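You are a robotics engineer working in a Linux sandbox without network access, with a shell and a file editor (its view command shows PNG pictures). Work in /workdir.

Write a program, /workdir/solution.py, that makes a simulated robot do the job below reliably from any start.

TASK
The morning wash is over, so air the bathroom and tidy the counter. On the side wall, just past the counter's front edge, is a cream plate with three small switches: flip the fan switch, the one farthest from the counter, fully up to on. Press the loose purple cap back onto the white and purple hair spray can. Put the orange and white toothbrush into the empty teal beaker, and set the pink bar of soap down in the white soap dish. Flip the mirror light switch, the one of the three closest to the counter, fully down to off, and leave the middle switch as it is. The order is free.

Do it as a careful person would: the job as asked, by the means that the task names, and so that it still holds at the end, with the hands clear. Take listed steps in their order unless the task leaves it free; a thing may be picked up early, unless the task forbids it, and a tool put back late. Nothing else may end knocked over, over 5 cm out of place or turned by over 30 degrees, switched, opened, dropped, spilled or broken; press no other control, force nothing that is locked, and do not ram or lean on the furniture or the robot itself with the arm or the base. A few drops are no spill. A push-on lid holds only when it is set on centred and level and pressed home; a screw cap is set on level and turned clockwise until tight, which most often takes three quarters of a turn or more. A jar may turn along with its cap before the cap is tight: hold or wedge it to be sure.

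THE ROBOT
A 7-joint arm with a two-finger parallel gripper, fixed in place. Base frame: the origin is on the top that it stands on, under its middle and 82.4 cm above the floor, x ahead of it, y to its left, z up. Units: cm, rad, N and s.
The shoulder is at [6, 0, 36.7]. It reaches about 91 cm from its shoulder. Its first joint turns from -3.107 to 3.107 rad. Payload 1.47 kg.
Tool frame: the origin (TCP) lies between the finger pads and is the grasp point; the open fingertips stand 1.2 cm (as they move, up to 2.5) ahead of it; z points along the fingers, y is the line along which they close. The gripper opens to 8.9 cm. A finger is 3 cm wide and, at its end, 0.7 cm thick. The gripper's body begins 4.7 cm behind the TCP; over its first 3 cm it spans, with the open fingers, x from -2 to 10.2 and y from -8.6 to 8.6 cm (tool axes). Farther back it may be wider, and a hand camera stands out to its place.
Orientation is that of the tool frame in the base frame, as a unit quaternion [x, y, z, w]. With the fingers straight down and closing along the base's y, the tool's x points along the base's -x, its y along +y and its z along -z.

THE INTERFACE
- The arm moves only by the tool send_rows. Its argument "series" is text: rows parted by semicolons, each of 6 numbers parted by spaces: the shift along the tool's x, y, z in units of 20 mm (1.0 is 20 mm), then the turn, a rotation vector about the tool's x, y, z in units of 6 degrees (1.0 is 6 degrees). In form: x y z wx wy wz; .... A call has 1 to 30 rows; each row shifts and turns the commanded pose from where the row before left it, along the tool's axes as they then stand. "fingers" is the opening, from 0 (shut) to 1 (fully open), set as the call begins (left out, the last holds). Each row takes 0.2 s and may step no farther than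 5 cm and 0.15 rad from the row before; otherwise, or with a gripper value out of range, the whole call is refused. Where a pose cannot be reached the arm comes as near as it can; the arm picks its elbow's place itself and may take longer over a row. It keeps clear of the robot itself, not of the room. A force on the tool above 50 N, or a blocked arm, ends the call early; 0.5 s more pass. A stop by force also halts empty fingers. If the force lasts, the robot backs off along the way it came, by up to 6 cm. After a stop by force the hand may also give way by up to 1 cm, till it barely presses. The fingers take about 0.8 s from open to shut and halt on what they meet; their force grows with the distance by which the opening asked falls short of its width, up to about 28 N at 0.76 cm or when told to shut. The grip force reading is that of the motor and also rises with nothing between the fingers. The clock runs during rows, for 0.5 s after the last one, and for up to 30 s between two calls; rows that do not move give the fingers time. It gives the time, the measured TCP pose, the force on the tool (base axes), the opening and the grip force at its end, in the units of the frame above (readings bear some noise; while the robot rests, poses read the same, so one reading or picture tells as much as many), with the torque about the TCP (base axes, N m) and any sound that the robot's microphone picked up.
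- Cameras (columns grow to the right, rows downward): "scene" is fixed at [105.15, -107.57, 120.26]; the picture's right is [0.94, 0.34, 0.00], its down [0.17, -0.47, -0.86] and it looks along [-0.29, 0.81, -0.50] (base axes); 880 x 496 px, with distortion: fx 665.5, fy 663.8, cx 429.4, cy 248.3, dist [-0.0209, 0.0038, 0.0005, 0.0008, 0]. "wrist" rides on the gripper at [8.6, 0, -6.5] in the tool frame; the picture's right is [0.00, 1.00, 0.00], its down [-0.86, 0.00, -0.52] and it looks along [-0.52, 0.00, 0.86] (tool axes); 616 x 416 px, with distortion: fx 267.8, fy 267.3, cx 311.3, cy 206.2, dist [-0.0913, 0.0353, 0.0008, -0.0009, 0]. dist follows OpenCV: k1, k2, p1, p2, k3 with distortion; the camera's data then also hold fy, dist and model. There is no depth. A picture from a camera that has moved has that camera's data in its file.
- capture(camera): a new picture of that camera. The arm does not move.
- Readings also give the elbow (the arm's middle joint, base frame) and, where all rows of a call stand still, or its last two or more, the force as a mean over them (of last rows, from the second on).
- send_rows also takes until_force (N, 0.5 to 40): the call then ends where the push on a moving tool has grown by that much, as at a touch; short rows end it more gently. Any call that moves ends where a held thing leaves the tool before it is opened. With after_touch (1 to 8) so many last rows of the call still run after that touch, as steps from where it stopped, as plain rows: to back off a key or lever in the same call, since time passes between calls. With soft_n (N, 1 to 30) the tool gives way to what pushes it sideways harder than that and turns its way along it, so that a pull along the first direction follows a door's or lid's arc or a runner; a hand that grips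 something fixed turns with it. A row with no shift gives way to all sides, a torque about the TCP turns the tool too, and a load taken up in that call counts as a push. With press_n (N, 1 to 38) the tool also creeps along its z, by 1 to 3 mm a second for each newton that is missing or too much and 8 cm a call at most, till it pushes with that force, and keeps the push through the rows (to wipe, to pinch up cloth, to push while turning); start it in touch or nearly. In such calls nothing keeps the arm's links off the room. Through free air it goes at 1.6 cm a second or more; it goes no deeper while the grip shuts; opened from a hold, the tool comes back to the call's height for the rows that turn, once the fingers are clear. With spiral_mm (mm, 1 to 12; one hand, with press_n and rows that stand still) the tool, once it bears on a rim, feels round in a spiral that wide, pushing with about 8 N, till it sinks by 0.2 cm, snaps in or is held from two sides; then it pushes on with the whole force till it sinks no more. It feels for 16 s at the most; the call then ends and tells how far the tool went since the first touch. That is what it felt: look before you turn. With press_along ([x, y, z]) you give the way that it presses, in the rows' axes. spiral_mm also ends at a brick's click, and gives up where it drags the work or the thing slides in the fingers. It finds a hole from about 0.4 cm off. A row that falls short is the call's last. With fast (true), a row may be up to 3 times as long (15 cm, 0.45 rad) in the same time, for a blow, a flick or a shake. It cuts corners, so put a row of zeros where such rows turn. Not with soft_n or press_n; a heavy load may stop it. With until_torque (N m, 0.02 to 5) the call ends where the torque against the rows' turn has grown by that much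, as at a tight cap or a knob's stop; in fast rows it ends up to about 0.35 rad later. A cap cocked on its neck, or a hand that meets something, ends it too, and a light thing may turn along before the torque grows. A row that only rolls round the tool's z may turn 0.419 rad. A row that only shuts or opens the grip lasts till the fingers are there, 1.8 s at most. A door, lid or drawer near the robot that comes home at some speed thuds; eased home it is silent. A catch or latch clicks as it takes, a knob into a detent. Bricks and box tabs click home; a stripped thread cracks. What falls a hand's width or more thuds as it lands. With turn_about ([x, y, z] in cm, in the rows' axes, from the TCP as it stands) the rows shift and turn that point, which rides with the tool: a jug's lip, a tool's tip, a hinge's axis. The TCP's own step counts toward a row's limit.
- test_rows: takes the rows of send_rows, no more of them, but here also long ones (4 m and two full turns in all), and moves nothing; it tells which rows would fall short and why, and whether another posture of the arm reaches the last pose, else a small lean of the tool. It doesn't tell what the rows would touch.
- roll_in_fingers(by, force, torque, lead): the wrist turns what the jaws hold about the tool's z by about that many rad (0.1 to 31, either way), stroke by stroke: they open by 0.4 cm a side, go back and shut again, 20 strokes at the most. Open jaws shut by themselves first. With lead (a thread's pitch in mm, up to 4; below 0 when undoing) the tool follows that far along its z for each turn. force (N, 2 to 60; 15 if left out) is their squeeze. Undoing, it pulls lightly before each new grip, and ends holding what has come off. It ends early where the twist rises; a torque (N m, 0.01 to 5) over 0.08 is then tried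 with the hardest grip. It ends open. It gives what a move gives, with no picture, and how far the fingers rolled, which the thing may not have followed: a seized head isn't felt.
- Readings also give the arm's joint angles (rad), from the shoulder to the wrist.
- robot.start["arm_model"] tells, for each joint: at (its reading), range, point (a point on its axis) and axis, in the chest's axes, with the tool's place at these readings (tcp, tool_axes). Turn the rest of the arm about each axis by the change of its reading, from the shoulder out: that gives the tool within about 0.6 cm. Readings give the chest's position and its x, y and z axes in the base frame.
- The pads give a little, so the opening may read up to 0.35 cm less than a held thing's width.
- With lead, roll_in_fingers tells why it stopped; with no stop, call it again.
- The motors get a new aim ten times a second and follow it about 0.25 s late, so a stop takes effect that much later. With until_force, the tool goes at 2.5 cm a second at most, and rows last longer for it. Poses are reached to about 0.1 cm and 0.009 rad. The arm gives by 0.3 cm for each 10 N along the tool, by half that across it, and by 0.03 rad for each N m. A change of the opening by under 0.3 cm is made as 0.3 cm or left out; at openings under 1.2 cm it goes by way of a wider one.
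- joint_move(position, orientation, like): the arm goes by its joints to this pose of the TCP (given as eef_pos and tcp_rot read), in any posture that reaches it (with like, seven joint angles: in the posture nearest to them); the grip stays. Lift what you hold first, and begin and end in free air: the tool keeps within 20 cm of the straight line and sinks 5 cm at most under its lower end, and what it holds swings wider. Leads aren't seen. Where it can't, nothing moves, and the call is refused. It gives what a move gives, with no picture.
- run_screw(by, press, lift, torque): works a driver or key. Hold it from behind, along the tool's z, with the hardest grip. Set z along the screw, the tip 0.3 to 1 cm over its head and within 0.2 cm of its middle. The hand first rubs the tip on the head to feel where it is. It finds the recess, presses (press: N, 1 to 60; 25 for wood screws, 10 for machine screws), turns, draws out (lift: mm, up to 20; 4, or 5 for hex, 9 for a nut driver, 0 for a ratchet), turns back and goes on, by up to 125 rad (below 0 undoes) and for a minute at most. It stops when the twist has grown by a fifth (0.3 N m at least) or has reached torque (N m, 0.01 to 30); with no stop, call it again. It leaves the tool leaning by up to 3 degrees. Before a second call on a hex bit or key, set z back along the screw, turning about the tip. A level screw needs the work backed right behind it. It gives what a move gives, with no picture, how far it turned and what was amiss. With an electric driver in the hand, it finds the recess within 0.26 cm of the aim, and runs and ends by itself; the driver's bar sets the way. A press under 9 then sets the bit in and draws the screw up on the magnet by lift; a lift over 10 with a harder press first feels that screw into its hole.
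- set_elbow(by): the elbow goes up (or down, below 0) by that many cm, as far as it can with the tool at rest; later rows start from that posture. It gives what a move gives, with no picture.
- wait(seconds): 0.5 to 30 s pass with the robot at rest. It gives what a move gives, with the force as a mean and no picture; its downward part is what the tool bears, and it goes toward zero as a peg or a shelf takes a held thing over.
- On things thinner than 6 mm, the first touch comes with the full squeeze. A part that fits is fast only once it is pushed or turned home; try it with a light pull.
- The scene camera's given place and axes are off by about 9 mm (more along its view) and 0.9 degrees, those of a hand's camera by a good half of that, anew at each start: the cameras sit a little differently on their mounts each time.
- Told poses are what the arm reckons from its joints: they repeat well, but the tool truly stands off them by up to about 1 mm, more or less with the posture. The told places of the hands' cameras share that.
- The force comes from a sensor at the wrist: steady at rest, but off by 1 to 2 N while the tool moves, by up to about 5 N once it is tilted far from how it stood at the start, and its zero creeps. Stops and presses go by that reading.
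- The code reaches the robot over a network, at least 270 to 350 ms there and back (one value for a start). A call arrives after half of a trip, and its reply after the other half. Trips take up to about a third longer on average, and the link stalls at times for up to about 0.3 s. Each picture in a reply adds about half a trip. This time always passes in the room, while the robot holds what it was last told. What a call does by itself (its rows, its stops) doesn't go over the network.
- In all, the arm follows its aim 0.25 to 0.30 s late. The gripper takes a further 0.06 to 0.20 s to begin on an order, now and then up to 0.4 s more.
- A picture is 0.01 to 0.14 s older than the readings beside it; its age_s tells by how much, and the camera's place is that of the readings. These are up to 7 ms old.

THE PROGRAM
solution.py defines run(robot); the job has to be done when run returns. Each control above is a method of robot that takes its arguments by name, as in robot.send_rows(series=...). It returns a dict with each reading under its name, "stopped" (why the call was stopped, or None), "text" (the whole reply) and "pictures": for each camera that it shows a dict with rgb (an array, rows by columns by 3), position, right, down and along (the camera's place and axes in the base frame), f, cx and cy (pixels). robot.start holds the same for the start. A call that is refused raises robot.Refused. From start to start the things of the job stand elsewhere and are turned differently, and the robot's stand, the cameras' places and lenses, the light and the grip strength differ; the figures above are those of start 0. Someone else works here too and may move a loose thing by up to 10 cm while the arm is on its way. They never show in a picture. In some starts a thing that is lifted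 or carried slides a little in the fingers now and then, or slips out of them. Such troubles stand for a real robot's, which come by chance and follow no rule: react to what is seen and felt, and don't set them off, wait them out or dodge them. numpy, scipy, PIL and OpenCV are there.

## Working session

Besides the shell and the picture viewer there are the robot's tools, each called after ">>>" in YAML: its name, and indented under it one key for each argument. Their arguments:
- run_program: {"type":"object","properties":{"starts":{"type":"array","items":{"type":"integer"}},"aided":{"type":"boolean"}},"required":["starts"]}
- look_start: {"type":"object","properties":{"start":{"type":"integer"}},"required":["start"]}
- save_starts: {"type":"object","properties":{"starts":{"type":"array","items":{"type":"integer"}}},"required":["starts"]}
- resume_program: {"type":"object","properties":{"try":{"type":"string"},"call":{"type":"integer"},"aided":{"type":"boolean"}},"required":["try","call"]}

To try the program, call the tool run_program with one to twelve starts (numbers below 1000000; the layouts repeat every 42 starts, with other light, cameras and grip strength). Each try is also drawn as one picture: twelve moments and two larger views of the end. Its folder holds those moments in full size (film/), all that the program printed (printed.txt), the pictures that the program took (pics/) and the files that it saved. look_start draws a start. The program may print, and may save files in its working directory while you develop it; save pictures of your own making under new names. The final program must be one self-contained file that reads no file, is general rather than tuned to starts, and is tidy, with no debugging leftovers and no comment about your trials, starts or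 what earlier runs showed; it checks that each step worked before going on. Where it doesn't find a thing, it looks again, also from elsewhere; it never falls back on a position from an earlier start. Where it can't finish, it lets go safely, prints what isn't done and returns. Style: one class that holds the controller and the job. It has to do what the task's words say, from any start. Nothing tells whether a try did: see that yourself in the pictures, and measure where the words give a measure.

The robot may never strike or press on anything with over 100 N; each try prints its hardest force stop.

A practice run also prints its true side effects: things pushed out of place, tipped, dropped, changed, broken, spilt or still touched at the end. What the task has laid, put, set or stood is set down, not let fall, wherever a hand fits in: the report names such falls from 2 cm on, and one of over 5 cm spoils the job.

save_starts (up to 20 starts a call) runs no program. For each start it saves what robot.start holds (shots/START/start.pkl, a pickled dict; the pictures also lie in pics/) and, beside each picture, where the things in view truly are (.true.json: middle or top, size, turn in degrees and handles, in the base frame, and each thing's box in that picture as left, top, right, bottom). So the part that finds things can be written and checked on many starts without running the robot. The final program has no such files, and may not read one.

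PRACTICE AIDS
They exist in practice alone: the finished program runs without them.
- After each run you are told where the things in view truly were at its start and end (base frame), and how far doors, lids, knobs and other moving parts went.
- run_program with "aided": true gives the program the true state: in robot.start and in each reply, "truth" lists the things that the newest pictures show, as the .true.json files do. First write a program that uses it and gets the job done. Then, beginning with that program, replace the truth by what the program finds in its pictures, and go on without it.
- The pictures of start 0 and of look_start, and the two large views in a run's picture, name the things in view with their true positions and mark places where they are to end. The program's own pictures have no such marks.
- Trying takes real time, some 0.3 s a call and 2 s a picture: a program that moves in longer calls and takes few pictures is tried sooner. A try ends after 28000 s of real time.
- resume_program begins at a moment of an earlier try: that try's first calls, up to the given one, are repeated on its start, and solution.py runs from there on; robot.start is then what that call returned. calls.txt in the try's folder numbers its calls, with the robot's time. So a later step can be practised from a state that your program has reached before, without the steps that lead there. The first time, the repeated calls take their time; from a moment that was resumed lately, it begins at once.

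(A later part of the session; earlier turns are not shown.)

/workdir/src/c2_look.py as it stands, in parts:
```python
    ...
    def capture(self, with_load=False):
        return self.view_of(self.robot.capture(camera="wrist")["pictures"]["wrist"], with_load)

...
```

```bash
cd /workdir && sed -n 1090,1541p solution.py
```

```text
        cost += self.effort(compose(goal, (p + 2 * way * (not inside), R)), 0, self.others(name), CRUISE)
        return cost.min() / 2, picked((p, R), cost.argmin())

    def dragging(self, goal):
        """How hard it is to reach in for the soap and drag it to the goal, and the tool's pose in its frame.

        The fingers take it by its sides or by its ends, and may get under the stand's overhang for that.
        """
        start, around, options = self.things["soap"], self.others("soap"), []
        side, tilt, across = grid((0, np.pi), np.radians(np.arange(-64, 65, 8)), np.linspace(-0.8, 0.8, 5))
        # The pads meet the soap's middle this far behind their tips, when those just clear the counter.
        inset = (1.25 - 1.5 * abs(np.sin(tilt)) - across * np.sin(tilt)) / np.cos(tilt)
        for yaw, width, gap in ((0, 5.5, APPROACH_GAP["soap"]), (np.pi / 2, 8.4, FULL_GAP)):
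            R, spot = pointing(yaw + side, tilt), np.c_[across, 0 * across, fingertip(width) - inset]
            holds = compose((middle_of("soap", NO_CHANGE), R), (-spot, np.eye(3)))
            first, last = compose(start, holds), compose(goal, holds)
            cost = np.where(inset > 0.6, across ** 2 + tilt ** 2, np.inf)
            cost += sum(self.effort(drawn_back(tools, REACH_IN), gap, around, CRUISE) for tools in (first, last))
            path = [drawn_back(first, length) for length in np.arange(0, REACH_IN, 1.5)]
            path += [(first[0] + share * (last[0] - first[0]), first[1]) for share in (0.25, 0.5, 1)]
            for tools, (balls, floor) in itertools.product(path, ((hand_balls(gap), True), (finger_balls(gap), False))):
                cost[self.clearance(*tools, balls, around, floor, from_side=True) < 0.4] = np.inf
            options.append((cost.min() / 2, picked(holds, cost.argmin())))
        return min(options, key=lambda option: option[0])

    def righting(self, holds):
        """For each hold on a fallen cap, how hard it is to get it upright, and the pose to lay it down in first.

        Each move takes it across or end to end, and turns it over by a quarter at the most.
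        """
        spots = self.free_spots("cap", any_way_up=True)
        there = self.handling("cap", self.things, spots, holds)
        to_go = np.where(spots[1][:, 2, 2] > 0.9, 0, np.inf)
        for _ in range(2):
            to_go = np.minimum(to_go, 4 + (there + (there + to_go).min(1)[:, None]).min(0))
        return (there + to_go).min(1), picked(spots, (there + to_go).argmin(1))

    def plan(self, name):
        """The next move toward putting a thing away, as (what to do, to which thing, its pose, the hold, the goal).

        Where the thing or its home is hemmed in, the move only makes room.
        """
        fallen = kind_of(name, self.things[name]) != name
        holds, avoid = self.holds(kind_of(name, self.things[name]))
        picking, starts = self.picking(name, self.things)
        homing, goals = self.righting(holds) if fallen else (self.homing(name, self.things), None)
        h = (picking + homing).argmin()
        cost, best = picking[h] + homing[h], (self.put_home, name, picked(starts, h), picked(holds, h))
        if fallen:
            best = self.lay_down, *best[1:], picked(goals, h)
        elif cost > 6 and np.isfinite(picking.min()) and np.isfinite(homing.min()):
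            spots = self.free_spots(name)
            there = self.handling(name, self.things, spots, holds)
            total = (picking + avoid)[:, None] + there + (there + homing[:, None]).min(0) + 1
            if total.min() < cost:
                h, s = np.unravel_index(total.argmin(), total.shape)
                cost, best = total.min(), (self.lay_down, name, picked(starts, h), picked(holds, h), picked(spots, s))
        for other in ("soap", "dish") if name == "soap" else ("beaker",):
            if cost < 9 or other not in self.things:
                continue
            options = []
            for goal in self.shifts(other):
                things = {**self.things, other: goal}
                after = self.picking(name, things)[0] + (self.homing(name, things) if other == "dish" else homing)
                options.append((after.min() + 0.015 * ((goal[0] - self.things[other][0]) ** 2).sum() + 2, goal))
            for after, goal in sorted(options, key=lambda option: option[0]):
                if after < cost:
                    extra, move = self.shifting(other, goal)
                    if after + extra < cost:
                        cost, best = after + extra, move
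        if not np.isfinite(cost):
            raise Setback(f"the hand has no room to bring the {name} to the {HOME[name]}")
        return best

    def shifting(self, name, goal):
        """How hard it is to shift a thing along the counter to the goal, and the move that does it."""
        if name not in ROUND:
            cost, hold = self.pushing(name, goal)
            if np.isfinite(cost) or name == "dish":
                return cost, (self.push, name, self.things[name], hold, goal)
            cost, hold = self.dragging(goal)
            return cost + 4, (self.drag, name, self.things[name], hold, goal)
        holds, avoid = self.holds(name)
        starts, goals = self.alike(name, self.things[name]), self.alike(name, goal)
        cost = avoid[:, None] + sum(self.handling(name, self.things, poses, holds) for poses in (starts, goals))
        h, i = np.unravel_index(cost.argmin(), cost.shape)
        return cost.min() / 2, (self.slide, name, picked(starts, i), picked(holds, h), picked(goals, i))

    # ---- Taking and setting down ----

    def check_plan(self, planned):
        """Look, and make sure that no thing stands clearly elsewhere than was planned for."""
        self.look()
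        for name, (p, R) in planned.items():
            now = self.nearest_alike(name, self.things[name], R) if name in self.things else None
            if now is None or np.linalg.norm(now[0] - p) > 1.0 or np.linalg.norm(turn_between(R, now[1])) > 0.2:
                raise Setback(f"the {name} is no longer where it was")

    def come_down(self, name, start, hold):
        """Bring the tool to just over its hold on a thing, looking on the way down. Gives the thing's pose."""
        planned = dict(self.things)
        self.travel(raised(compose(start, hold), CRUISE))
        for height in (9.0, 4.0, 1.0):
            self.check_plan(planned)
            start = self.nearest_alike(name, self.things[name], start[1])
            p, R = raised(compose(start, hold), height)
            self.move((p * FLAT + self.tool[0][2] * UP, R), (p, R))
        return start

    def touch_down(self, pose, touch=3.0):
        """Go down to a pose, and a little beyond, till something bears the tool. Gives how far over it that was."""
        if self.tool[0][2] < pose[0][2] + 1.4 or not self.glide(raised(pose, 1.2), pace=0.4, touch=touch + 1):
            self.glide(raised(pose, -1.2), pace=0.12, touch=touch)
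        return self.tool[0][2] - pose[0][2]

    def take(self, name, start, hold):
        self.set_gap(APPROACH_GAP[name])
        start = self.come_down(name, start, hold)
        if name != "brush":
            self.move(compose(start, hold))
        elif abs(self.touch_down(compose(start, hold))) > 0.6:
            self.balked.append(self.tool)
            raise Setback("the fingers did not get down to the counter beside the brush")
        self.set_gap(0)
        if not HELD_GAP[name][0] < self.gap < HELD_GAP[name][1]:
            self.balked.append(self.tool)
            self.set_gap(APPROACH_GAP[name])
            raise Setback(f"the fingers missed the {name}")
        self.held = name
        del self.things[name]
        self.grip = np.where([1, 0, 1], compose(invert(self.tool), start)[0], invert(hold)[0]), hold[1].T

    def tool_for(self, goal):
        """The tool's pose that puts the held thing at the goal."""
        return compose(goal, invert(self.grip))

    def let_go(self, pose=None):
        """Open the fingers a little, leave the thing where it is, or in the pose that it is known to have, and rise."""
        name, self.held = self.held, None
        self.things[name] = pose or compose(self.tool, self.grip)
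        self.set_gap(RELEASE_GAP[name])
        if name == "brush" and self.things[name][1][2, 0] > 0.7:
            p, R = self.tool
            self.glide((p - 4.5 * R[:, 2] + 2 * UP, R), pace=0.5, touch=6)
        self.rise()

    def leave_in_dish(self, load):
        """Let the soap go in the dish, whose sloping walls leave the fingers little room to open.

        load is the upward force on the tool as it carried the soap. Unless that grows, the soap or the dish clings
        to the fingers: then they go back down, shut, and open a little higher.
        """
        down, self.held = self.tool, None
        self.things["soap"] = compose(down, self.grip)
        self.set_gap(RELEASE_GAP["soap"])
        for height in (0.7, 1.2):
            self.glide(raised(self.tool, 1.6), pace=0.3)
            if self.rest(1.5)[2] - load > 0.15:
                break
            self.touch_down(down)
            self.set_gap(0)
            self.glide(raised(down, height), pace=0.2)
            self.set_gap(RELEASE_GAP["soap"] + 0.15)
        self.rise()

    def set_down(self, goal):
        """Carry the held thing to a pose on the bare counter and leave it there."""
        planned = dict(self.things)
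        self.travel(raised(self.tool_for(goal), CRUISE))
        for height in (9.0, 3.0):
            self.check_plan(planned)
            self.move(raised(self.tool_for(goal), height))
        if self.touch_down(self.tool_for(goal)) > 2.5:
            raise Setback(f"the {self.held} met something over the counter")
        self.let_go(goal)

    def free_hand(self):
        """Lay whatever the hand holds on a free spot of the counter."""
        if self.held:
            spots = self.free_spots(self.held, any_way_up=self.held == "cap")
            cost = self.handling(self.held, self.things, spots, stacked([invert(self.grip)]))[0]
            cost -= 30 * spots[1][:, 2, 2]
            if not np.isfinite(cost).any():
                raise Setback(f"there is no spot to lay the {self.held} down")
            self.set_down(picked(spots, cost.argmin()))

    # ---- The moves that a plan is made of ----

    def lay_down(self, name, start, hold, goal):
        self.take(name, start, hold)
        self.set_down(goal)

    def slide(self, name, start, hold, goal):
        self.take(name, start, hold)
        self.origins.setdefault(name, start[0])
        self.move(raised(self.tool, 0.5), raised(self.tool_for(goal), 0.5), pace=0.3, touch=10)
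        self.touch_down(self.tool_for(goal))
        self.let_go(goal)

    def push(self, name, start, hold, goal):
        self.set_gap(0)
        pose, shift = compose(self.come_down(name, start, hold), hold), goal[0] - start[0]
        if name == "dish":
            self.touch_down(pose)
            self.origins.setdefault(name, start[0])
            # The fingers may slide over its floor, as far as its wall, before the dish comes along.
            for _ in range(3):
                self.bear_down((self.tool[0] + shift, self.tool[1]))
                likely = goal[0] - shift / 3, goal[1]
                seen, quality, share = self.fit(name, likely, [self.capture()], self.others(name))
                shift = goal[0] - seen[0]
                if quality < SEEN or share < 0.3 or np.linalg.norm(shift) < 0.5:
                    break
        else:
            self.move(pose)
            p, R = self.tool
            slack = self.clearance(*stacked([self.tool]), finger_balls(0), {name: self.things[name]}, floor=False)[0]
            self.glide((p + shift + slack * unit(shift), R), pace=0.4, touch=6)
            self.glide((self.tool[0] - unit(shift), R), pace=0.4, touch=6)
        self.things[name] = goal
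        self.rise()

    def drag(self, name, start, hold, goal):
        """Reach in along the fingers and drag the soap out. By its ends it only just fits between them."""
        planned, gap = dict(self.things), FULL_GAP if abs(hold[1][0, 1]) > 0.5 else APPROACH_GAP[name]
        self.set_gap(gap)
        pose = compose(self.come_down(name, start, drawn_back(hold, REACH_IN)), hold)
        try:
            self.move(drawn_back(pose, REACH_IN), drawn_back(pose, REACH_IN / 2))
            self.check_plan(planned)
            self.move(compose(self.nearest_alike(name, self.things[name], start[1]), hold), pace=0.2)
            self.set_gap(0)
            if self.gap < HELD_GAP[name][0]:
                raise Setback(f"the fingers missed the {name}")
            self.glide((pose[0] + goal[0] - start[0], pose[1]), pace=0.3, touch=10)
            self.things[name] = goal
        finally:
            self.set_gap(gap)
            self.glide(drawn_back(self.tool, REACH_IN), pace=0.4, touch=6)
        self.rise()

    def put_home(self, name, start, hold):
        self.take(name, start, hold)
        for tries_left in (2, 1, 0):
            try:
                load = self.bring_home(name)
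                break
            except Setback:
                if self.held and tries_left and self.find(HOME[name]):
                    self.find_missing()
                if not self.held or not tries_left or HOME[name] not in self.things:
                    raise
        if name == "cap":
            self.press_cap(load)
        if name == "soap":
            self.leave_in_dish(load)
        else:
            self.let_go()

    def bring_home(self, name):
        """Carry the held thing over its home and lower it till the home bears it.

        Gives the upward force on the tool as it was just before.
        """
        planned, home = dict(self.things), HOME[name]
        cost = self.handling(name, planned, self.homes(name, planned), stacked([invert(self.grip)]), True)[0]
        if not np.isfinite(cost.min()):
            raise Setback(f"the {name} can't be brought to the {home} as it is held")

        def over_home(height):
            return raised(self.tool_for(picked(self.homes(name, self.things), cost.argmin())), height)

        self.travel(over_home(CRUISE - CAP_SEAT * (name == "cap")))
        for height in {"cap": (4.5, 4.5), "soap": (9.0, 4.0, 4.0), "brush": (11.5, 11.5)}[name]:
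            self.check_plan(planned)
            self.move(over_home(self.tool[0][2] - over_home(0)[0][2]), over_home(height))
        load = self.rest(1.5)[2]
        # A thing that has slid down in the fingers comes to rest that much earlier. Only the cap has no room for doubt.
        sag = self.sag() if name == "cap" else {"soap": 1.4, "brush": 3.0}[name]
        seat, sag = over_home(min(sag, 0)), max(sag, 0)
        off = self.seat_cap(seat, sag) if name == "cap" else self.touch_down(seat, 2.5)
        if not -0.6 < off < sag + 0.95:
            raise Setback(f"the {name} did not come to rest in its place")
        if name == "brush":
            self.check_beaker(off)
        return load

    def seat_cap(self, pose, sag):
        """Lower the cap over the can's top. Gives how far over the pose it comes to rest.

        Where its rim lands on the can instead and doesn't slide on under a light push, the torque tells on which
        side it bears, and the cap is moved that way.
        """
        for _ in range(7):
            force, torque = self.rest(1.0), np.array(self.reading["wrist_torque"])
            off = self.touch_down(pose, 2.5)
            if not 0.95 < off - sag < 4:
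                break
            push = self.bear_down(*[self.tool] * 8) - force
            if self.tool[0][2] < pose[0][2] + off - 0.3:
                pose = self.tool[0] * FLAT + pose[0][2] * UP, pose[1]
                self.glide(raised(self.tool, 0.3), pace=0.3)
                continue
            rim = self.tool[1] @ self.grip[0]
            twist = 100 * (np.array(self.reading["wrist_torque"]) - torque) - np.cross(rim, push)
            pose = pose[0] + unit(np.cross(UP, twist)) * (0.3 if off - sag < 2.6 else 0.7), pose[1]
            self.glide(raised(self.tool, 1.0), pace=0.3)
            self.move(raised(pose, off + 1.0), pace=0.2)
        return off

    def press_cap(self, load):
        """Press the cap home; once it is fast, the can comes along when the cap is lifted a little."""
        for push in (16, 23, 30):
            self.glide(raised(self.tool, -3), pace=0.15, touch=push)
            pressed = self.tool
            # An arm that is still under load only straightens at first, so it may take more than one lift.
            for _ in range(3):
                if self.tool[0][2] < pressed[0][2] + 0.9:
                    self.glide(raised(pressed, 1.2), pace=0.2)
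            self.cap_locked = load - self.rest(1.5)[2] > 0.55
            self.touch_down(raised(pressed, 0.5), 2.5)
            if self.cap_locked:
                return
        raise Setback("the cap did not lock on the can")

    # ---- The switches ----

    def lever_push(self, lever, way):
        """The tool's pose that has the shut fingers' edge on a level with the lever's pivot; None if out of reach."""
        origin, axes = self.room
        spot = origin + axes @ [-1.5, SWITCH_PITCH * lever, self.switch_height]
        yaw, pitch = grid(np.linspace(0, 1, 6), np.linspace(0, 0.32, 5))
        R = pointing(heading(axes) + yaw * wrap(bearing(spot) - heading(axes)), np.pi / 2 - pitch)
        p = spot - R @ [1.5 * way, 0, fingertip(0)]
        corners = np.array([(x, y, fingertip(0)) for x in (-1.5, 1.5) for y in (-0.7, 0.7)])
        room = -((p[:, None] + corners @ R.transpose(0, 2, 1) - origin) @ axes[:, 0]).max(1)
        cost = postures(p + 2 * UP, R, 121)[1] + postures(p - 2 * UP, R, 121)[1] - 4 * room
        return picked((p, R), cost.argmin()) if np.isfinite(cost.min()) else None

    def push_lever(self, pose, way):
        back = -unit(pose[1][:, 2] * FLAT)
        p, R = raised(pose, -1.9 * way)
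        self.set_gap(0)
        self.travel((p + 8 * back, R))
        self.move((p + 2.5 * back, R))
        self.glide((p, R), pace=0.3, touch=8)
        self.glide(raised(pose, 0.3 * way), pace=0.12, touch=8)
        p = self.tool[0] - 0.3 * way * UP
        self.glide((p + 4 * back, R), pace=0.6)
        self.glide((p + 14 * back, R))

    def graze_lever(self, lever, way, aside):
        """Flip a lever that only the outer corner of a fingertip reaches, with the arm at full stretch."""
        origin, axes = self.room
        self.set_gap(5.2)
        corner = np.array([-1.5, self.gap / 2 + 0.6, fingertip(self.gap)])
        off_axis = corner * FLAT
        line = unit((HAND[2] + corner[2]) * UP + unit(off_axis) * (np.linalg.norm(off_axis) - HAND[0]))
        toward = unit((origin + axes @ [-2.05, SWITCH_PITCH * lever + aside, 0] - SHOULDER) * FLAT)

        def stretched(height, distance):
            rise = self.switch_height + way * height - SHOULDER[2]
            ray = toward * np.sqrt(distance ** 2 - rise ** 2) + rise * UP
            R = frame(ray, UP - axes[:, 1]) @ frame(line, np.array([1.0, 0, 0])).T
            return SHOULDER + ray - R @ corner, R

        self.travel(stretched(-2.0, 86))
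        self.glide(*[stretched(-2.0, d) for d in (90, 92, 93, 93.6)], pace=0.6)
        for _ in range(5):
            self.glide(stretched(-2.0, FULL_STRETCH + 0.1), pace=0.07)
            if np.linalg.norm(compose(self.tool, (corner, np.eye(3)))[0] - SHOULDER) > FULL_STRETCH - 0.02:
                break
        self.glide(*[stretched(h, FULL_STRETCH + 0.1) for h in np.linspace(-1.9, 0.8, 25)], touch=15)
        self.glide(*[stretched(0.8, d) for d in (93, 90, 84, 76)])

    # ---- The job ----

    def flip(self, lever, way):
        """Flip the lever numbered 1 (nearest the counter) or -1 (farthest from it) up (1) or down (-1)."""
        asides = [0.1, 1.1, 0.6, 0.35, 0.85, 0.6]
        while self.lever_state(lever) != way:
            if not asides:
                raise Setback("the lever did not go over")
            pose, aside = self.lever_push(lever, way), asides.pop()
            if pose is None:
                self.graze_lever(lever, way, aside)
            else:
                self.push_lever(pose, way)

    def is_home(self, name):
        (p, R), home = self.things[name], self.things[HOME[name]]
        along, across, up = abs((p - home[0]) @ home[1])
        if name == "soap":
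            return up > 0.5 and along < 1.6 and across < 1.2 and abs(R[:, 0] @ home[1][:, 1]) < 0.35
        return up > 5 and (name != "cap" or self.cap_locked)

    def put_away(self, name):
        """Bring a thing to its home, making room first where that is needed, and see that it is there."""
        for _ in range(8):
            self.find_missing()
            for needed in (name, HOME[name]):
                if needed not in self.things:
                    self.lost -= {name, HOME[name]}
                    raise Setback(f"the {needed} is not to be seen")
            if self.is_home(name):
                self.stowed.add(name)
                return
            move, moved, *how = self.plan(name)
            move(moved, *how)
            self.find(moved)
        raise Setback(f"the {name} is not in its place")

    def attempt(self, step, *arguments, tries=6):
        """Do a step, starting it anew after a setback. Gives the last setback if it can't be done."""
        for _ in range(tries):
            try:
                self.free_hand()
                return step(*arguments)
            except Setback as setback:
                trouble = str(setback)
                with contextlib.suppress(Setback):
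                    self.rise()
        return trouble

    def drop_off(self):
        """As a last resort, leave what the hand holds on whatever lies under it."""
        with contextlib.suppress(Setback):
            if self.held:
                self.glide((self.tool[0] * FLAT, self.tool[1]), pace=0.3, touch=3)
                self.let_go()

    def run(self):
        steps = {"the mirror light is not switched off": (self.flip, 1, -1),
                 "the fan is not switched on": (self.flip, -1, 1),
                 "the soap is not in its dish": (self.put_away, "soap"),
                 "the cap is not on the can": (self.put_away, "cap"),
                 "the toothbrush is not in the beaker": (self.put_away, "brush")}
        lost = self.attempt(self.survey, tries=2)
        troubles = {undone: lost or self.attempt(*step) for undone, step in steps.items()}
        # Once more: the other steps may have made room for one that failed, or a thing may have been disturbed since.
        for undone, step in steps.items():
            if not lost and step[0] == self.put_away:
                troubles[undone] = self.attempt(*step, tries=3)
        if self.attempt(self.rise, tries=2):
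            self.drop_off()
        report = [f"Not done: {undone}: {trouble}." for undone, trouble in troubles.items() if trouble]
        print("\n".join(report) or "The job is done.")


def run(robot):
    BathroomJob(robot).run()
```

```bash
cd /workdir && cat mk.sh && ./mk.sh && wc -l solution.py
```

```text
#!/bin/bash
cd /workdir; cat src/a_base.py src/b_see.py src/c_arm.py src/c2_look.py src/d_plan.py src/e_job.py dev/rec.py dev/watch.py "$@" > solution.py; python3 -m py_compile solution.py
1612 solution.py
```

>>> run_program:
  starts: [255]
  aided: true

```text
start 255: the program ran to its end; ended at 445 s after 247 calls; force stops 0; side effects: none; picture: runs/073_start255/film.png
truly, at the start (base frame, cm): fan switch middle [88.4, 36.6, 32.0], turned to -26.0 degrees (shut -26.0, open 26.0); hair spray can middle [59.0, 55.4, 7.7], turned -173.0 degrees; toothbrush middle [50.4, 39.9, 0.8], turned 137.0 degrees; tooth beaker middle [38.9, 50.2, 5.0], turned 45.0 degrees; bar of soap middle [19.6, 21.0, 1.5], turned -55.0 degrees; soap dish middle [29.0, 34.6, 1.2], turned 45.0 degrees; mirror light switch middle [81.9, 43.1, 33.2], turned to 26.0 degrees (shut -26.0, open 26.0)
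truly, at the end (base frame, cm): fan switch middle [88.4, 36.6, 33.2], turned to 26.0 degrees (shut -26.0, open 26.0); hair spray can middle [59.1, 55.1, 7.7], turned -173.0 degrees; toothbrush middle [37.5, 51.3, 9.0], turned 139.0 degrees; tooth beaker middle [38.9, 50.2, 5.0], turned 45.0 degrees; bar of soap middle [28.9, 34.6, 2.4], turned 45.0 degrees; soap dish middle [29.0, 34.6, 1.2], turned 45.0 degrees; mirror light switch middle [81.9, 43.1, 32.0], turned to -25.9 degrees (shut -26.0, open 26.0); hairbrush middle [20.4, 41.1, 2.0], turned 49.0 degrees; lid middle [59.1, 55.1, 14.4], turned 45.0 degrees; hair dryer middle [7.8, 52.5, 2.6], turned -9.0 degrees; hair dryer cord middle [28.0, 68.3, 1.8]; hair dryer plug middle [47.4, 75.6, 19.6], turned -45.0 degrees; dryer nozzle middle [6.9, 40.4, 2.8], turned -9.0 degrees; hair dryer switch middle [6.5, 55.5, 2.3], slid to -0.0 (shut 0.0, open 3.0); top right drawer middle [41.0, 52.2, -15.2], slid to 0.0 (shut 0.0, open 42.0); toothbrush head middle [14.4, 83.2, 20.4], turned 45.0 degrees
truly, parts that move: fan switch turns from -26 (shut) to 26 (open) degrees: -26 at the start, -26 to 26 on the way, 26 at the end; mirror light switch turns from -26 (shut) to 26 (open) degrees: 26 at the start, -25.9 to 26 on the way, -25.9 at the end; ceiling light switch turns from -26 (shut) to 26 (open) degrees: 26 at the start, 26 to 26 on the way, 26 at the end; hair dryer switch slides from 0 (shut) to 30 (open) mm: -0 at the start, -0 to -0 on the way, -0 at the end; top right drawer slides from 0 (shut) to 420 (open) mm: 0 at the start, 0 to 0 on the way, 0 at the end; right cupboard door turns from 0 (shut) to 105 (open) degrees: 0 at the start, 0 to 0 on the way, 0 at the end; toothbrush button slides from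 0 (shut) to 2 (open) mm: -0 at the start, -0 to -0 on the way, -0 at the end; middle right drawer slides from 0 (shut) to 420 (open) mm: 0 at the start, 0 to 0 on the way, 0 at the end
The job is done.
```

```bash
cd /workdir && awk '$2>695 && $2<866' runs/072_start255/calls.txt | awk '{printf "%s:%s:%s ", $1,$2,$4} END{print ""}'; ls runs/072_start255; sed -n 400,640p solution.py | grep -n "def " ; grep -n "until_force': 3" runs/073_start255/trace.txt | tail -5; tail -62 runs/073_start255/trace.txt | cut -c1-260 | head -36
```

```text
395:696.2:wait 396:696.6:capture 397:700.0:send_rows 398:701.3:wait 399:701.6:capture 400:704.2:send_rows 401:705.5:wait 402:708.5:send_rows 403:709.8:wait 404:711.9:send_rows 405:713.2:wait 406:715.1:send_rows 407:717.2:send_rows 408:718.6:wait 409:721.2:send_rows 410:722.6:wait 411:724.2:joint_move 412:725.5:wait 413:725.9:capture 414:728.4:send_rows 415:729.8:wait 416:731.3:joint_move 417:732.7:wait 418:733.0:capture 419:738.4:send_rows 420:739.7:wait 421:740.1:capture 422:743.8:send_rows 423:745.1:wait 424:745.5:capture 425:748.1:send_rows 426:749.5:wait 427:752.6:send_rows 428:753.9:wait 429:755.6:send_rows 430:756.9:wait 431:758.9:send_rows 432:760.3:wait 433:761.9:send_rows 434:764.0:send_rows 435:765.4:wait 436:767.3:send_rows 437:768.6:wait 438:770.2:joint_move 439:771.5:wait 440:771.9:capture 441:774.3:send_rows 442:775.7:wait 443:777.6:joint_move 444:778.9:wait 445:779.3:capture 446:784.9:send_rows 447:786.3:wait 448:787.4:send_rows 449:788.6:wait 450:789.0:capture 451:792.6:send_rows 452:793.9:wait 453:794.3:capture 454:796.9:send_rows 455:798.2:wait 456:801.1:send_rows 457:802.5:wait 458:804.1:send_rows 459:805.4:wait 460:807.5:send_rows 461:809.5:send_rows 462:810.9:wait 463:813.5:send_rows 464:814.9:wait 465:816.8:joint_move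 466:818.1:wait 467:818.5:capture 468:820.9:send_rows 469:822.2:wait 470:824.0:joint_move 471:825.4:wait 472:825.8:capture 473:831.5:send_rows 474:832.8:wait 475:833.1:capture 476:836.8:send_rows 477:838.1:wait 478:838.5:capture 479:841.0:send_rows 480:842.3:wait 481:845.5:send_rows 482:846.8:wait 483:848.3:send_rows 484:849.6:wait 485:852.0:send_rows 486:853.4:wait 487:856.4:send_rows 488:857.8:wait 489:859.1:joint_move 490:860.4:joint_move 491:861.7:joint_move 492:863.0:joint_move 493:864.4:wait 494:864.7:capture 
calls.txt
film
film.png
pics
printed.txt
solution.py
6:def ring(length, width, corner, z, x=0.0):
13:def lathe(*profile):
17:def rod(z, *profile):
23:def outline(points, pixels, count):
37:def support(view, marks, poses, slack):
49:def end_shade(view, middle, axis):
81:    def __init__(self, robot):
102:    def tool(self):
106:    def joints(self):
110:    def gap(self):
113:    def command(self, control, **arguments):
126:    def rest(self, seconds=0.5):
131:    def set_gap(self, gap):
135:    def glide(self, *poses, pace=1.5, touch=None, **options):
152:    def bear_down(self, *poses):
157:    def is_at(self, pose, slack):
161:    def move(self, *poses, pace=0.5, touch=6):
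170:    def swing(self, q, halvings=4):
183:    def moving_balls(self):
191:    def rise(self):
200:    def travel(self, goal):
212:    def route(self, start, end):
235:    def others(self, *names):
238:    def distance(self, points, things, from_side=False):
123:121 231 command<<genexpr><glide send {'until_force': 3.5} p[29.38 34.86  4.99] q[ 0.33  1.07  0.74  1.61 -0.48  1.45 -2.65] F[-0.3  0.  -1.4] g5.38 
174:172 315 command<<genexpr><glide send {'until_force': 3.5} p[59.23 55.27 18.14] q[ 0.69  1.06  0.12  0.93  0.14  0.87 -0.74] F[-0.4  0.7  0.1] g4.74 
209:207 380 command<<genexpr><glide send {'until_force': 3.0} p[47.36 42.81  2.54] q[ 0.81  0.89 -0.01  1.64  0.02  0.61  1.53] F[-0.5  0.   0.3] g2.85 stopped in row 12: the force on the tool changed by as much as was ask
229:227 416 command<<genexpr><glide send {'until_force': 3.5} p[39.01 50.24 15.17] q[ 0.59  1.08 -0.01  1.32  1.23  1.61  0.7 ] F[ 0.1  0.2 -1.2] g0.99 
184 339 command<rest<set_gap wait  p[59.27 55.19 16.93] q[ 0.69  1.07  0.13  0.95  0.14  0.84 -0.74] F[-0.1  0.1 -0.1] g6.24 
185 341 command<<genexpr><glide send {'until_force': 15} p[59.27 55.25 19.94] q[ 0.69  1.04  0.13  0.93  0.13  0.89 -0.72] F[ 0.   0.1 -0.5] g6.24 
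186 343 command<rest<glide wait  p[59.27 55.25 19.93] q[ 0.69  1.04  0.13  0.93  0.13  0.89 -0.72] F[ 0.   0.3 -0.5] g6.24 
187 344 command<<genexpr><glide send  p[59.3  55.14 21.31] q[ 0.68  1.02  0.13  0.93  0.13  0.92 -0.72] F[-0.3  0.2  0.1] g6.24 
188 345 command<rest<glide wait  p[59.22 55.21 21.35] q[ 0.69  1.02  0.13  0.93  0.13  0.92 -0.72] F[-0.1  0.2 -0.1] g6.24 
189 347 command<swing<travel join [ 0.62  0.84  0.09  1.13  0.24  0.96 -1.01] p[59.3  49.38 24.06] q[ 0.61  0.84  0.1   1.13  0.23  0.96 -1.01] F[-0.5  0.8  0.1] g6.24 
190 348 command<rest<travel wait  p[59.29 49.39 24.  ] q[ 0.61  0.85  0.1   1.13  0.23  0.96 -1.01] F[-0.1  0.2 -0.1] g6.24 
191 capture<look<look capture 
192 351 command<set_gap<take send {'fingers': 0.3146067415730337} p[59.29 49.38 23.99] q[ 0.61  0.85  0.1   1.13  0.23  0.96 -1.01] F[-0.1  0.2 -0.2] g2.85 
193 352 command<rest<set_gap wait  p[59.29 49.39 23.99] q[ 0.61  0.85  0.1   1.13  0.23  0.96 -1.01] F[ 0.   0.2 -0.1] g2.85 
194 354 command<swing<travel join [ 0.68  0.74  0.07  1.3   0.16  0.97 -0.16] p[55.28 47.96 22.98] q[ 0.67  0.75  0.07  1.29  0.15  0.97 -0.15] F[0.3 0.2 0.2] g2.85 
195 356 command<swing<travel join [0.74 0.64 0.03 1.47 0.08 0.97 0.7 ] p[51.34 45.77 22.22] q[0.74 0.64 0.03 1.47 0.07 0.97 0.7 ] F[-0.2  0.4 -0.2] g2.85 
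196 358 command<swing<travel join [ 0.81  0.54 -0.01  1.63  0.01  0.97  1.55] p[47.61 42.82 21.49] q[ 0.81  0.54 -0.02  1.64  0.01  0.97  1.55] F[-0.2  0.1 -0.1] g2.85 
197 360 command<rest<travel wait  p[47.58 42.86 21.52] q[ 0.81  0.54 -0.02  1.64  0.01  0.97  1.54] F[-0.1  0.3 -0.1] g2.85 
198 capture<look<look capture 
199 365 command<<genexpr><glide send {'until_force': 6} p[47.51 42.74 11.5 ] q[ 0.81  0.7  -0.01  1.69  0.01  0.76  1.54] F[-0.2  0.2 -0.2] g2.85 
200 367 command<rest<glide wait  p[47.5  42.73 11.52] q[ 0.81  0.7  -0.01  1.69  0.01  0.76  1.54] F[-0.2  0.2 -0.1] g2.85 
201 capture<look<look capture 
202 371 command<<genexpr><glide send {'until_force': 6} p[47.32 42.86  6.52] q[ 0.82  0.8  -0.01  1.67  0.01  0.67  1.54] F[-0.3  0.1 -0.3] g2.85 
203 372 command<rest<glide wait  p[47.31 42.85  6.52] q[ 0.82  0.8  -0.01  1.68  0.01  0.67  1.54] F[-0.4  0.2 -0.3] g2.85 
204 capture<look<look capture 
205 375 command<<genexpr><glide send {'until_force': 6} p[47.31 42.79  3.54] q[ 0.81  0.87 -0.01  1.66  0.02  0.62  1.53] F[-0.4  0.3 -0.5] g2.85 
206 376 command<rest<glide wait  p[47.29 42.78  3.51] q[ 0.81  0.87 -0.01  1.66  0.02  0.62  1.53] F[-0.4  0.1 -0.5] g2.85 
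207 380 command<<genexpr><glide send {'until_force': 3.0} p[47.36 42.81  2.54] q[ 0.81  0.89 -0.01  1.64  0.02  0.61  1.53] F[-0.5  0.   0.3] g2.85 stopped in row 12: the force on the tool changed by as much as was ask
208 381 command<rest<glide wait  p[47.36 42.81  2.54] q[ 0.81  0.89 -0.01  1.64  0.02  0.61  1.53] F[-0.6  0.2  0.1] g2.85 
209 383 command<set_gap<take send {'fingers': 0.0} p[47.29 42.78  2.53] q[ 0.81  0.89 -0.01  1.65  0.02  0.61  1.53] F[-0.3  0.1 -0.3] g0.99 
210 384 command<rest<set_gap wait  p[47.3  42.77  2.53] q[ 0.81  0.89 -0.01  1.65  0.02  0.61  1.53] F[-0.3  0.1 -0.6] g0.99 
211 386 command<<genexpr><glide send {'until_force': 15} p[47.29 42.81  5.51] q[ 0.81  0.82 -0.01  1.67  0.02  0.65  1.53] F[-0.4  0.1 -0.7] g0.99 
212 387 command<rest<glide wait  p[47.3  42.81  5.49] q[ 0.81  0.82 -0.01  1.67  0.02  0.65  1.53] F[-0.3  0.2 -0.8] g0.99 
213 390 command<<genexpr><glide send  p[47.31 42.76 21.62] q[ 0.82  0.53 -0.02  1.65  0.02  0.97  1.54] F[-0.4  0.  -0.9] g0.99 
214 392 command<rest<glide wait  p[47.31 42.76 21.59] q[ 0.82  0.53 -0.02  1.65  0.02  0.97  1.54] F[-0.5  0.1 -0.5] g0.99 
215 393 command<swing<travel join [ 0.77  0.51 -0.03  1.6   0.33  1.16  1.38] p[44.16 43.39 24.54] q[ 0.76  0.51 -0.02  1.59  0.33  1.16  1.39] F[-0.4  0.2 -0.6] g0.99 
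216 395 command<swing<travel join [ 0.72  0.53 -0.04  1.54  0.64  1.34  1.23] p[40.95 45.52 27.68] q[ 0.71  0.53 -0.03  1.54  0.64  1.34  1.23] F[-0.1  0.2 -1.2] g0.99 
217 396 command<swing<travel join [ 0.66  0.6  -0.04  1.49  0.95  1.53  1.07] p[38.76 48.11 30.3 ] q[ 0.68  0.6  -0.06  1.5   0.96  1.53  1.07] F[ 0.   0.1 -1.4] g0.99 
218 397 command<swing<travel join [ 0.61  0.72 -0.05  1.44  1.26  1.72  0.92] p[38.98 50.18 33.09] q[ 0.58  0.72 -0.01  1.45  1.24  1.7   0.93] F[ 0.1  0.6 -1.1] g0.99 
219 399 command<rest<travel wait  p[38.99 50.2  33.08] q[ 0.58  0.72 -0.01  1.44  1.24  1.7   0.93] F[-0.1  0.4 -1.4] g0.99 
```

```bash
cd /workdir && sed -n 470,640p solution.py
```

```text
              (rod(0.9, (6.5, 0.5, 0.6), (9.3, 0.5, 0.6)), None, 12)],
    "plate": [(ring(8.2, 5.83, 0.1, -0.2)[:, [2, 0, 1]], None, 60)]
    + [(ring(0.36, 0.36, 0.36, -0.2, y)[:, [2, 0, 1]] + 4.76 * UP, None, 10) for y in (-4.66, 0, 4.66)],
    "lever": [(np.transpose(grid(ends, (-0.41, 0.41), (-0.35, 0.35))), None, 10) for ends in ((-2.3, -0.5), (-2.3,))],
}


class BathroomJob:
    """Holds the robot's controller, what is known of the room, and the steps of the job."""

    def __init__(self, robot):
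        self.robot = robot
        self.reading = robot.start
        self.mount_error = NO_CHANGE
        self.gains = white_balance([new_view(robot.start["pictures"]["wrist"])])
        self.room = None
        self.switch_height = SWITCH_HEIGHT
        self.things = {}
        self.last_seen = {}
        self.false_alarms = dict.fromkeys(SIZE, 0)
        self.lost = set()
        self.stowed = set()
        self.cap_locked = False
        self.origins = {}
        self.balked = []
        self.held = None
        self.grip = None

    # ---- The arm ----

    @property
    def tool(self):
        return np.array(self.reading["eef_pos"]), Rotation.from_quat(self.reading["tcp_rot"]).as_matrix()

    @property
    def joints(self):
        return np.array(self.reading["joint angles"])

    @property
    def gap(self):
        return self.reading["opening"]

    def command(self, control, **arguments):
        """Give the robot an order; tells whether it was stopped. Notices a held thing that is gone."""
        try:
            self.reading = getattr(self.robot, control)(**arguments)
        except self.robot.Refused as refusal:
            raise Refusal(f"the robot refused a move ({refusal})") from None
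        name = self.held
        if name and not HELD_GAP[name][0] < self.gap < HELD_GAP[name][1]:
            self.held = None
            self.forget(name, self.tool[0])
            raise Setback(f"the {name} slipped out of the fingers")
        return bool(self.reading["stopped"])

    def rest(self, seconds=0.5):
        """Let the arm settle; gives the mean force on the tool."""
        self.command("wait", seconds=seconds)
        return np.array(self.reading["ft_force"])

    def set_gap(self, gap):
        self.command("send_rows", series="0 0 0 0 0 0", fingers=float(np.clip(gap / FULL_GAP, 0, 1)))
        self.rest()

    def glide(self, *poses, pace=1.5, touch=None, **options):
        """Go straight through the poses, by pace cm a row; tells whether a force stopped the tool."""
        rows, (p0, R0) = [], self.tool
        for p, R in poses:
            turn = turn_between(R0, R)
            count = max(1, int(np.ceil(max(np.linalg.norm(p - p0) / pace, np.linalg.norm(turn) / 0.07))))
            for i in range(count):
                shift = (R0 @ turned(turn * i / count)).T @ (p - p0) / count
                rows.append(" ".join(f"{v:.4f}" for v in np.r_[shift / 2, turn / count / np.radians(6)]))
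            p0, R0 = p, R
        if touch:
            options["until_force"] = touch
        stopped = any(self.command("send_rows", series="; ".join(rows[i:i + 30]), **options)
                      for i in range(0, len(rows), 30))
        self.rest()
        return stopped

    def bear_down(self, *poses):
        """Press lightly downward while going through the poses; gives the force on the tool at the end."""
        self.glide(*poses, pace=0.4, press_n=5.5, press_along=(-self.tool[1][2]).tolist())
        return self.rest(1.0)

    def is_at(self, pose, slack):
        p, R = self.tool
        return np.linalg.norm(p - pose[0]) < slack and np.linalg.norm(turn_between(R, pose[1])) < slack / 8

    def move(self, *poses, pace=0.5, touch=6):
        """Go through the poses without touching anything, and make sure that the last one is reached."""
        stopped = self.glide(*poses, pace=pace, touch=touch)
        if not stopped and not self.is_at(poses[-1], 0.15) and self.is_at(poses[-1], 2.0):
            stopped = self.glide(poses[-1], pace=pace, touch=touch)
        if stopped or not self.is_at(poses[-1], 0.5):
            self.balked.append(poses[-1])
            raise Setback("the hand met something on its way" if stopped else "the arm fell short of its aim")

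    def swing(self, q, halvings=4):
        """Go by the joints to these joint angles. A step that is refused is made in two halves."""
        p, R = arm_at(q)[:2]
        try:
            if self.command("joint_move", position=p.tolist(), orientation=Rotation.from_matrix(R).as_quat().tolist(),
                            like=q.tolist()):
                raise Setback("the arm was stopped on its way")
        except Refusal:
            if not halvings:
                raise
            self.swing((self.joints + q) / 2, halvings - 1)
            self.swing(q, halvings - 1)

    def moving_balls(self):
        """Balls that fill the hand and what it holds, in the tool frame."""
        balls = [finger_balls(self.gap), hand_balls(self.gap)]
        if self.held:
            load = thing_balls(self.held)
            balls.append(np.c_[self.grip[0] + load[:, :3] @ self.grip[1].T, load[:, 3]])
        return np.vstack(balls)

    def rise(self):
        """Go straight up till the hand and its load are above all that stands on the counter."""
        (p, R), balls = self.tool, self.moving_balls()
        lift = CRUISE - (p[2] + balls[:, :3] @ R[2] - balls[:, 3]).min()
        if lift > 3:
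            self.glide(raised(self.tool, 3), pace=0.5, touch=15)
        if lift > 1.5:
            self.glide(raised((p, R), lift))

    def travel(self, goal):
        """Bring the tool, with whatever it holds, to a pose in free air, and the arm into a relaxed posture."""
        end, strain = postures(*stacked([goal]), 121)
        if not np.isfinite(strain[0]):
            raise Setback("a pose is out of reach")
        self.rise()
        self.balked.append(goal)
        for q in self.route(self.joints, end[0]):
            self.swing(q)
        self.balked.pop()
        self.rest()

    def route(self, start, end):
        """Postures that lead from start to end. The arm lifts and folds on the way as much as it needs to."""
        t = np.linspace(0, 1, 25)[:, None]
        balls, best = self.moving_balls(), (-np.inf, None)
        detours = zip(*grid((0, 0.1, 0.2, 0.35, 0.5, 0.8, -0.25, -0.5, -0.8), (0, 0.2, 0.5, -0.3, -0.7)))
        for lift, fold in sorted(detours, key=lambda detour: np.abs(detour).sum()):
            q = start + t * (end - start) + np.sin(np.pi * t) * [0, -lift, 0, fold, 0, 0, 0]
            q = np.clip(q, LIMITS[:, 0], LIMITS[:, 1])
            p, R = arm_at(q)[:2]
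            height = (p[:, None, 2] + R[:, 2] @ balls[:, :3].T - balls[:, 3]).min(1)
            room = np.min([self.clearance(p, R, balls, self.things), self.arm_clearance(q, {}),
                           height - CRUISE + 5], 0)
            if room.min() > best[0]:
                steps = max(1 + int(abs(end - start).max() / 1.2), 4 if lift or fold else 1)
                best = room.min(), q[np.linspace(0, 24, steps + 1).astype(int)[1:]]
            if room.min() > min(3.0, room[0] - 0.3, room[-1] - 0.3):
                break
        if best[0] < min(0.5, room[0] - 0.3):
            raise Setback("there is no free way for the arm")
        return best[1]

    # ---- Room to move ----

    def others(self, *names):
        return {name: pose for name, pose in self.things.items() if name not in names}

    def distance(self, points, things, from_side=False):
        """How far points are from the robot's own base, from the fixtures and from the given things.

        The room under the stand's overhang counts as free only for what comes from the side.
```

```bash
cd /workdir && cat > solution.py <<'EOF'
import numpy as np
from scipy.spatial.transform import Rotation
def show(tag, r):
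    print(tag, np.round(r["eef_pos"],2), "gap", r["opening"], "grip", r["gripper_force"], "F", r["ft_force"], "T", r["wrist_torque"], r.get("stopped"))
def run(robot):
    r = robot.start
    show("start", r)
    R = Rotation.from_quat(r["tcp_rot"]).as_matrix()
    print("z axis", R[:,2].round(2))
    robot.capture(camera="wrist")
    row = " ".join(f"{v:.4f}" for v in np.r_[R.T @ [0,0,0.25], 0,0,0])
    for i in range(4):
        r = robot.send_rows(series="; ".join([row]*3), until_force=15)
        show(f"lift{i}", r)
    robot.capture(camera="wrist")
EOF
```

```text
(no output)
```

>>> resume_program:
  try: "072_start255"
  call: 405

```text
start 255: the program ran to its end; ended at 728 s after 6 calls; force stops 0; side effects: toothbrush b is still touched; picture: runs/074_start255/film.png
truly, at the start (base frame, cm): fan switch middle [88.4, 36.6, 32.0], turned to -26.0 degrees (shut -26.0, open 26.0); hair spray can middle [59.0, 55.4, 7.7], turned -173.0 degrees; toothbrush middle [50.4, 39.9, 0.8], turned 137.0 degrees; tooth beaker middle [38.9, 50.2, 5.0], turned 45.0 degrees; bar of soap middle [19.6, 21.0, 1.5], turned -55.0 degrees; soap dish middle [29.0, 34.6, 1.2], turned 45.0 degrees; mirror light switch middle [81.9, 43.1, 33.2], turned to 26.0 degrees (shut -26.0, open 26.0)
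truly, at the end (base frame, cm): fan switch middle [88.4, 36.6, 33.2], turned to 26.0 degrees (shut -26.0, open 26.0); hair spray can middle [59.0, 55.4, 7.7], turned -171.0 degrees; toothbrush middle [50.3, 40.0, 6.8], turned 137.0 degrees; tooth beaker middle [38.9, 50.2, 5.0], turned 45.0 degrees; bar of soap middle [28.9, 34.8, 2.4], turned 45.0 degrees; soap dish middle [29.0, 34.6, 1.2], turned 45.0 degrees; mirror light switch middle [81.9, 43.1, 32.0], turned to -26.0 degrees (shut -26.0, open 26.0); lid middle [47.7, 58.8, 2.1], turned 46.0 degrees; top right drawer middle [41.0, 52.2, -15.2], slid to 0.0 (shut 0.0, open 42.0); hairbrush middle [20.4, 41.1, 2.0], turned 49.0 degrees; hair dryer cord middle [28.0, 68.3, 1.8]; hair dryer plug middle [47.4, 75.6, 19.6], turned -45.0 degrees; hair dryer middle [7.8, 52.5, 2.6], turned -9.0 degrees; dryer nozzle middle [6.9, 40.4, 2.8], turned -9.0 degrees
truly, parts that move: fan switch turns from -26 (shut) to 26 (open) degrees: -26 at the start, -26 to 26 on the way, 26 at the end; mirror light switch turns from -26 (shut) to 26 (open) degrees: 26 at the start, -26 to 26 on the way, -26 at the end; ceiling light switch turns from -26 (shut) to 26 (open) degrees: 26 at the start, 26 to 26 on the way, 26 at the end; top right drawer slides from 0 (shut) to 420 (open) mm: 0 at the start, 0 to 0 on the way, 0 at the end; right cupboard door turns from 0 (shut) to 105 (open) degrees: 0 at the start, 0 to 0 on the way, 0 at the end; toothbrush button slides from 0 (shut) to 2 (open) mm: -0 at the start, -0 to -0 on the way, -0 at the end; middle right drawer slides from 0 (shut) to 420 (open) mm: 0 at the start, 0 to 0 on the way, 0 at the end
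start [47.51 42.59  2.53] gap 0.96 grip 27.4 F [-0.1, 0.5, 0.1] T [-0.08, -0.01, 0.02] None
z axis [-0.  0. -1.]
lift0 [47.5  42.63  4.01] gap 0.96 grip 27.8 F [0.0, 0.2, -0.6] T [-0.02, 0.01, 0.02] None
lift1 [47.52 42.66  5.5 ] gap 0.96 grip 28.0 F [0.1, 0.2, -1.0] T [-0.02, 0.03, 0.01] None
lift2 [47.44 42.61  6.96] gap 0.96 grip 28.1 F [0.2, 0.1, -1.1] T [-0.02, 0.04, 0.01] None
lift3 [47.43 42.64  8.47] gap 0.96 grip 28.2 F [0.1, 0.0, -0.8] T [-0.01, 0.03, 0.01] None
```

```bash
cd /workdir && cp old/solution_072.py solution.py && cmp solution.py runs/072_start255/solution.py && echo same
```

```text
same
```

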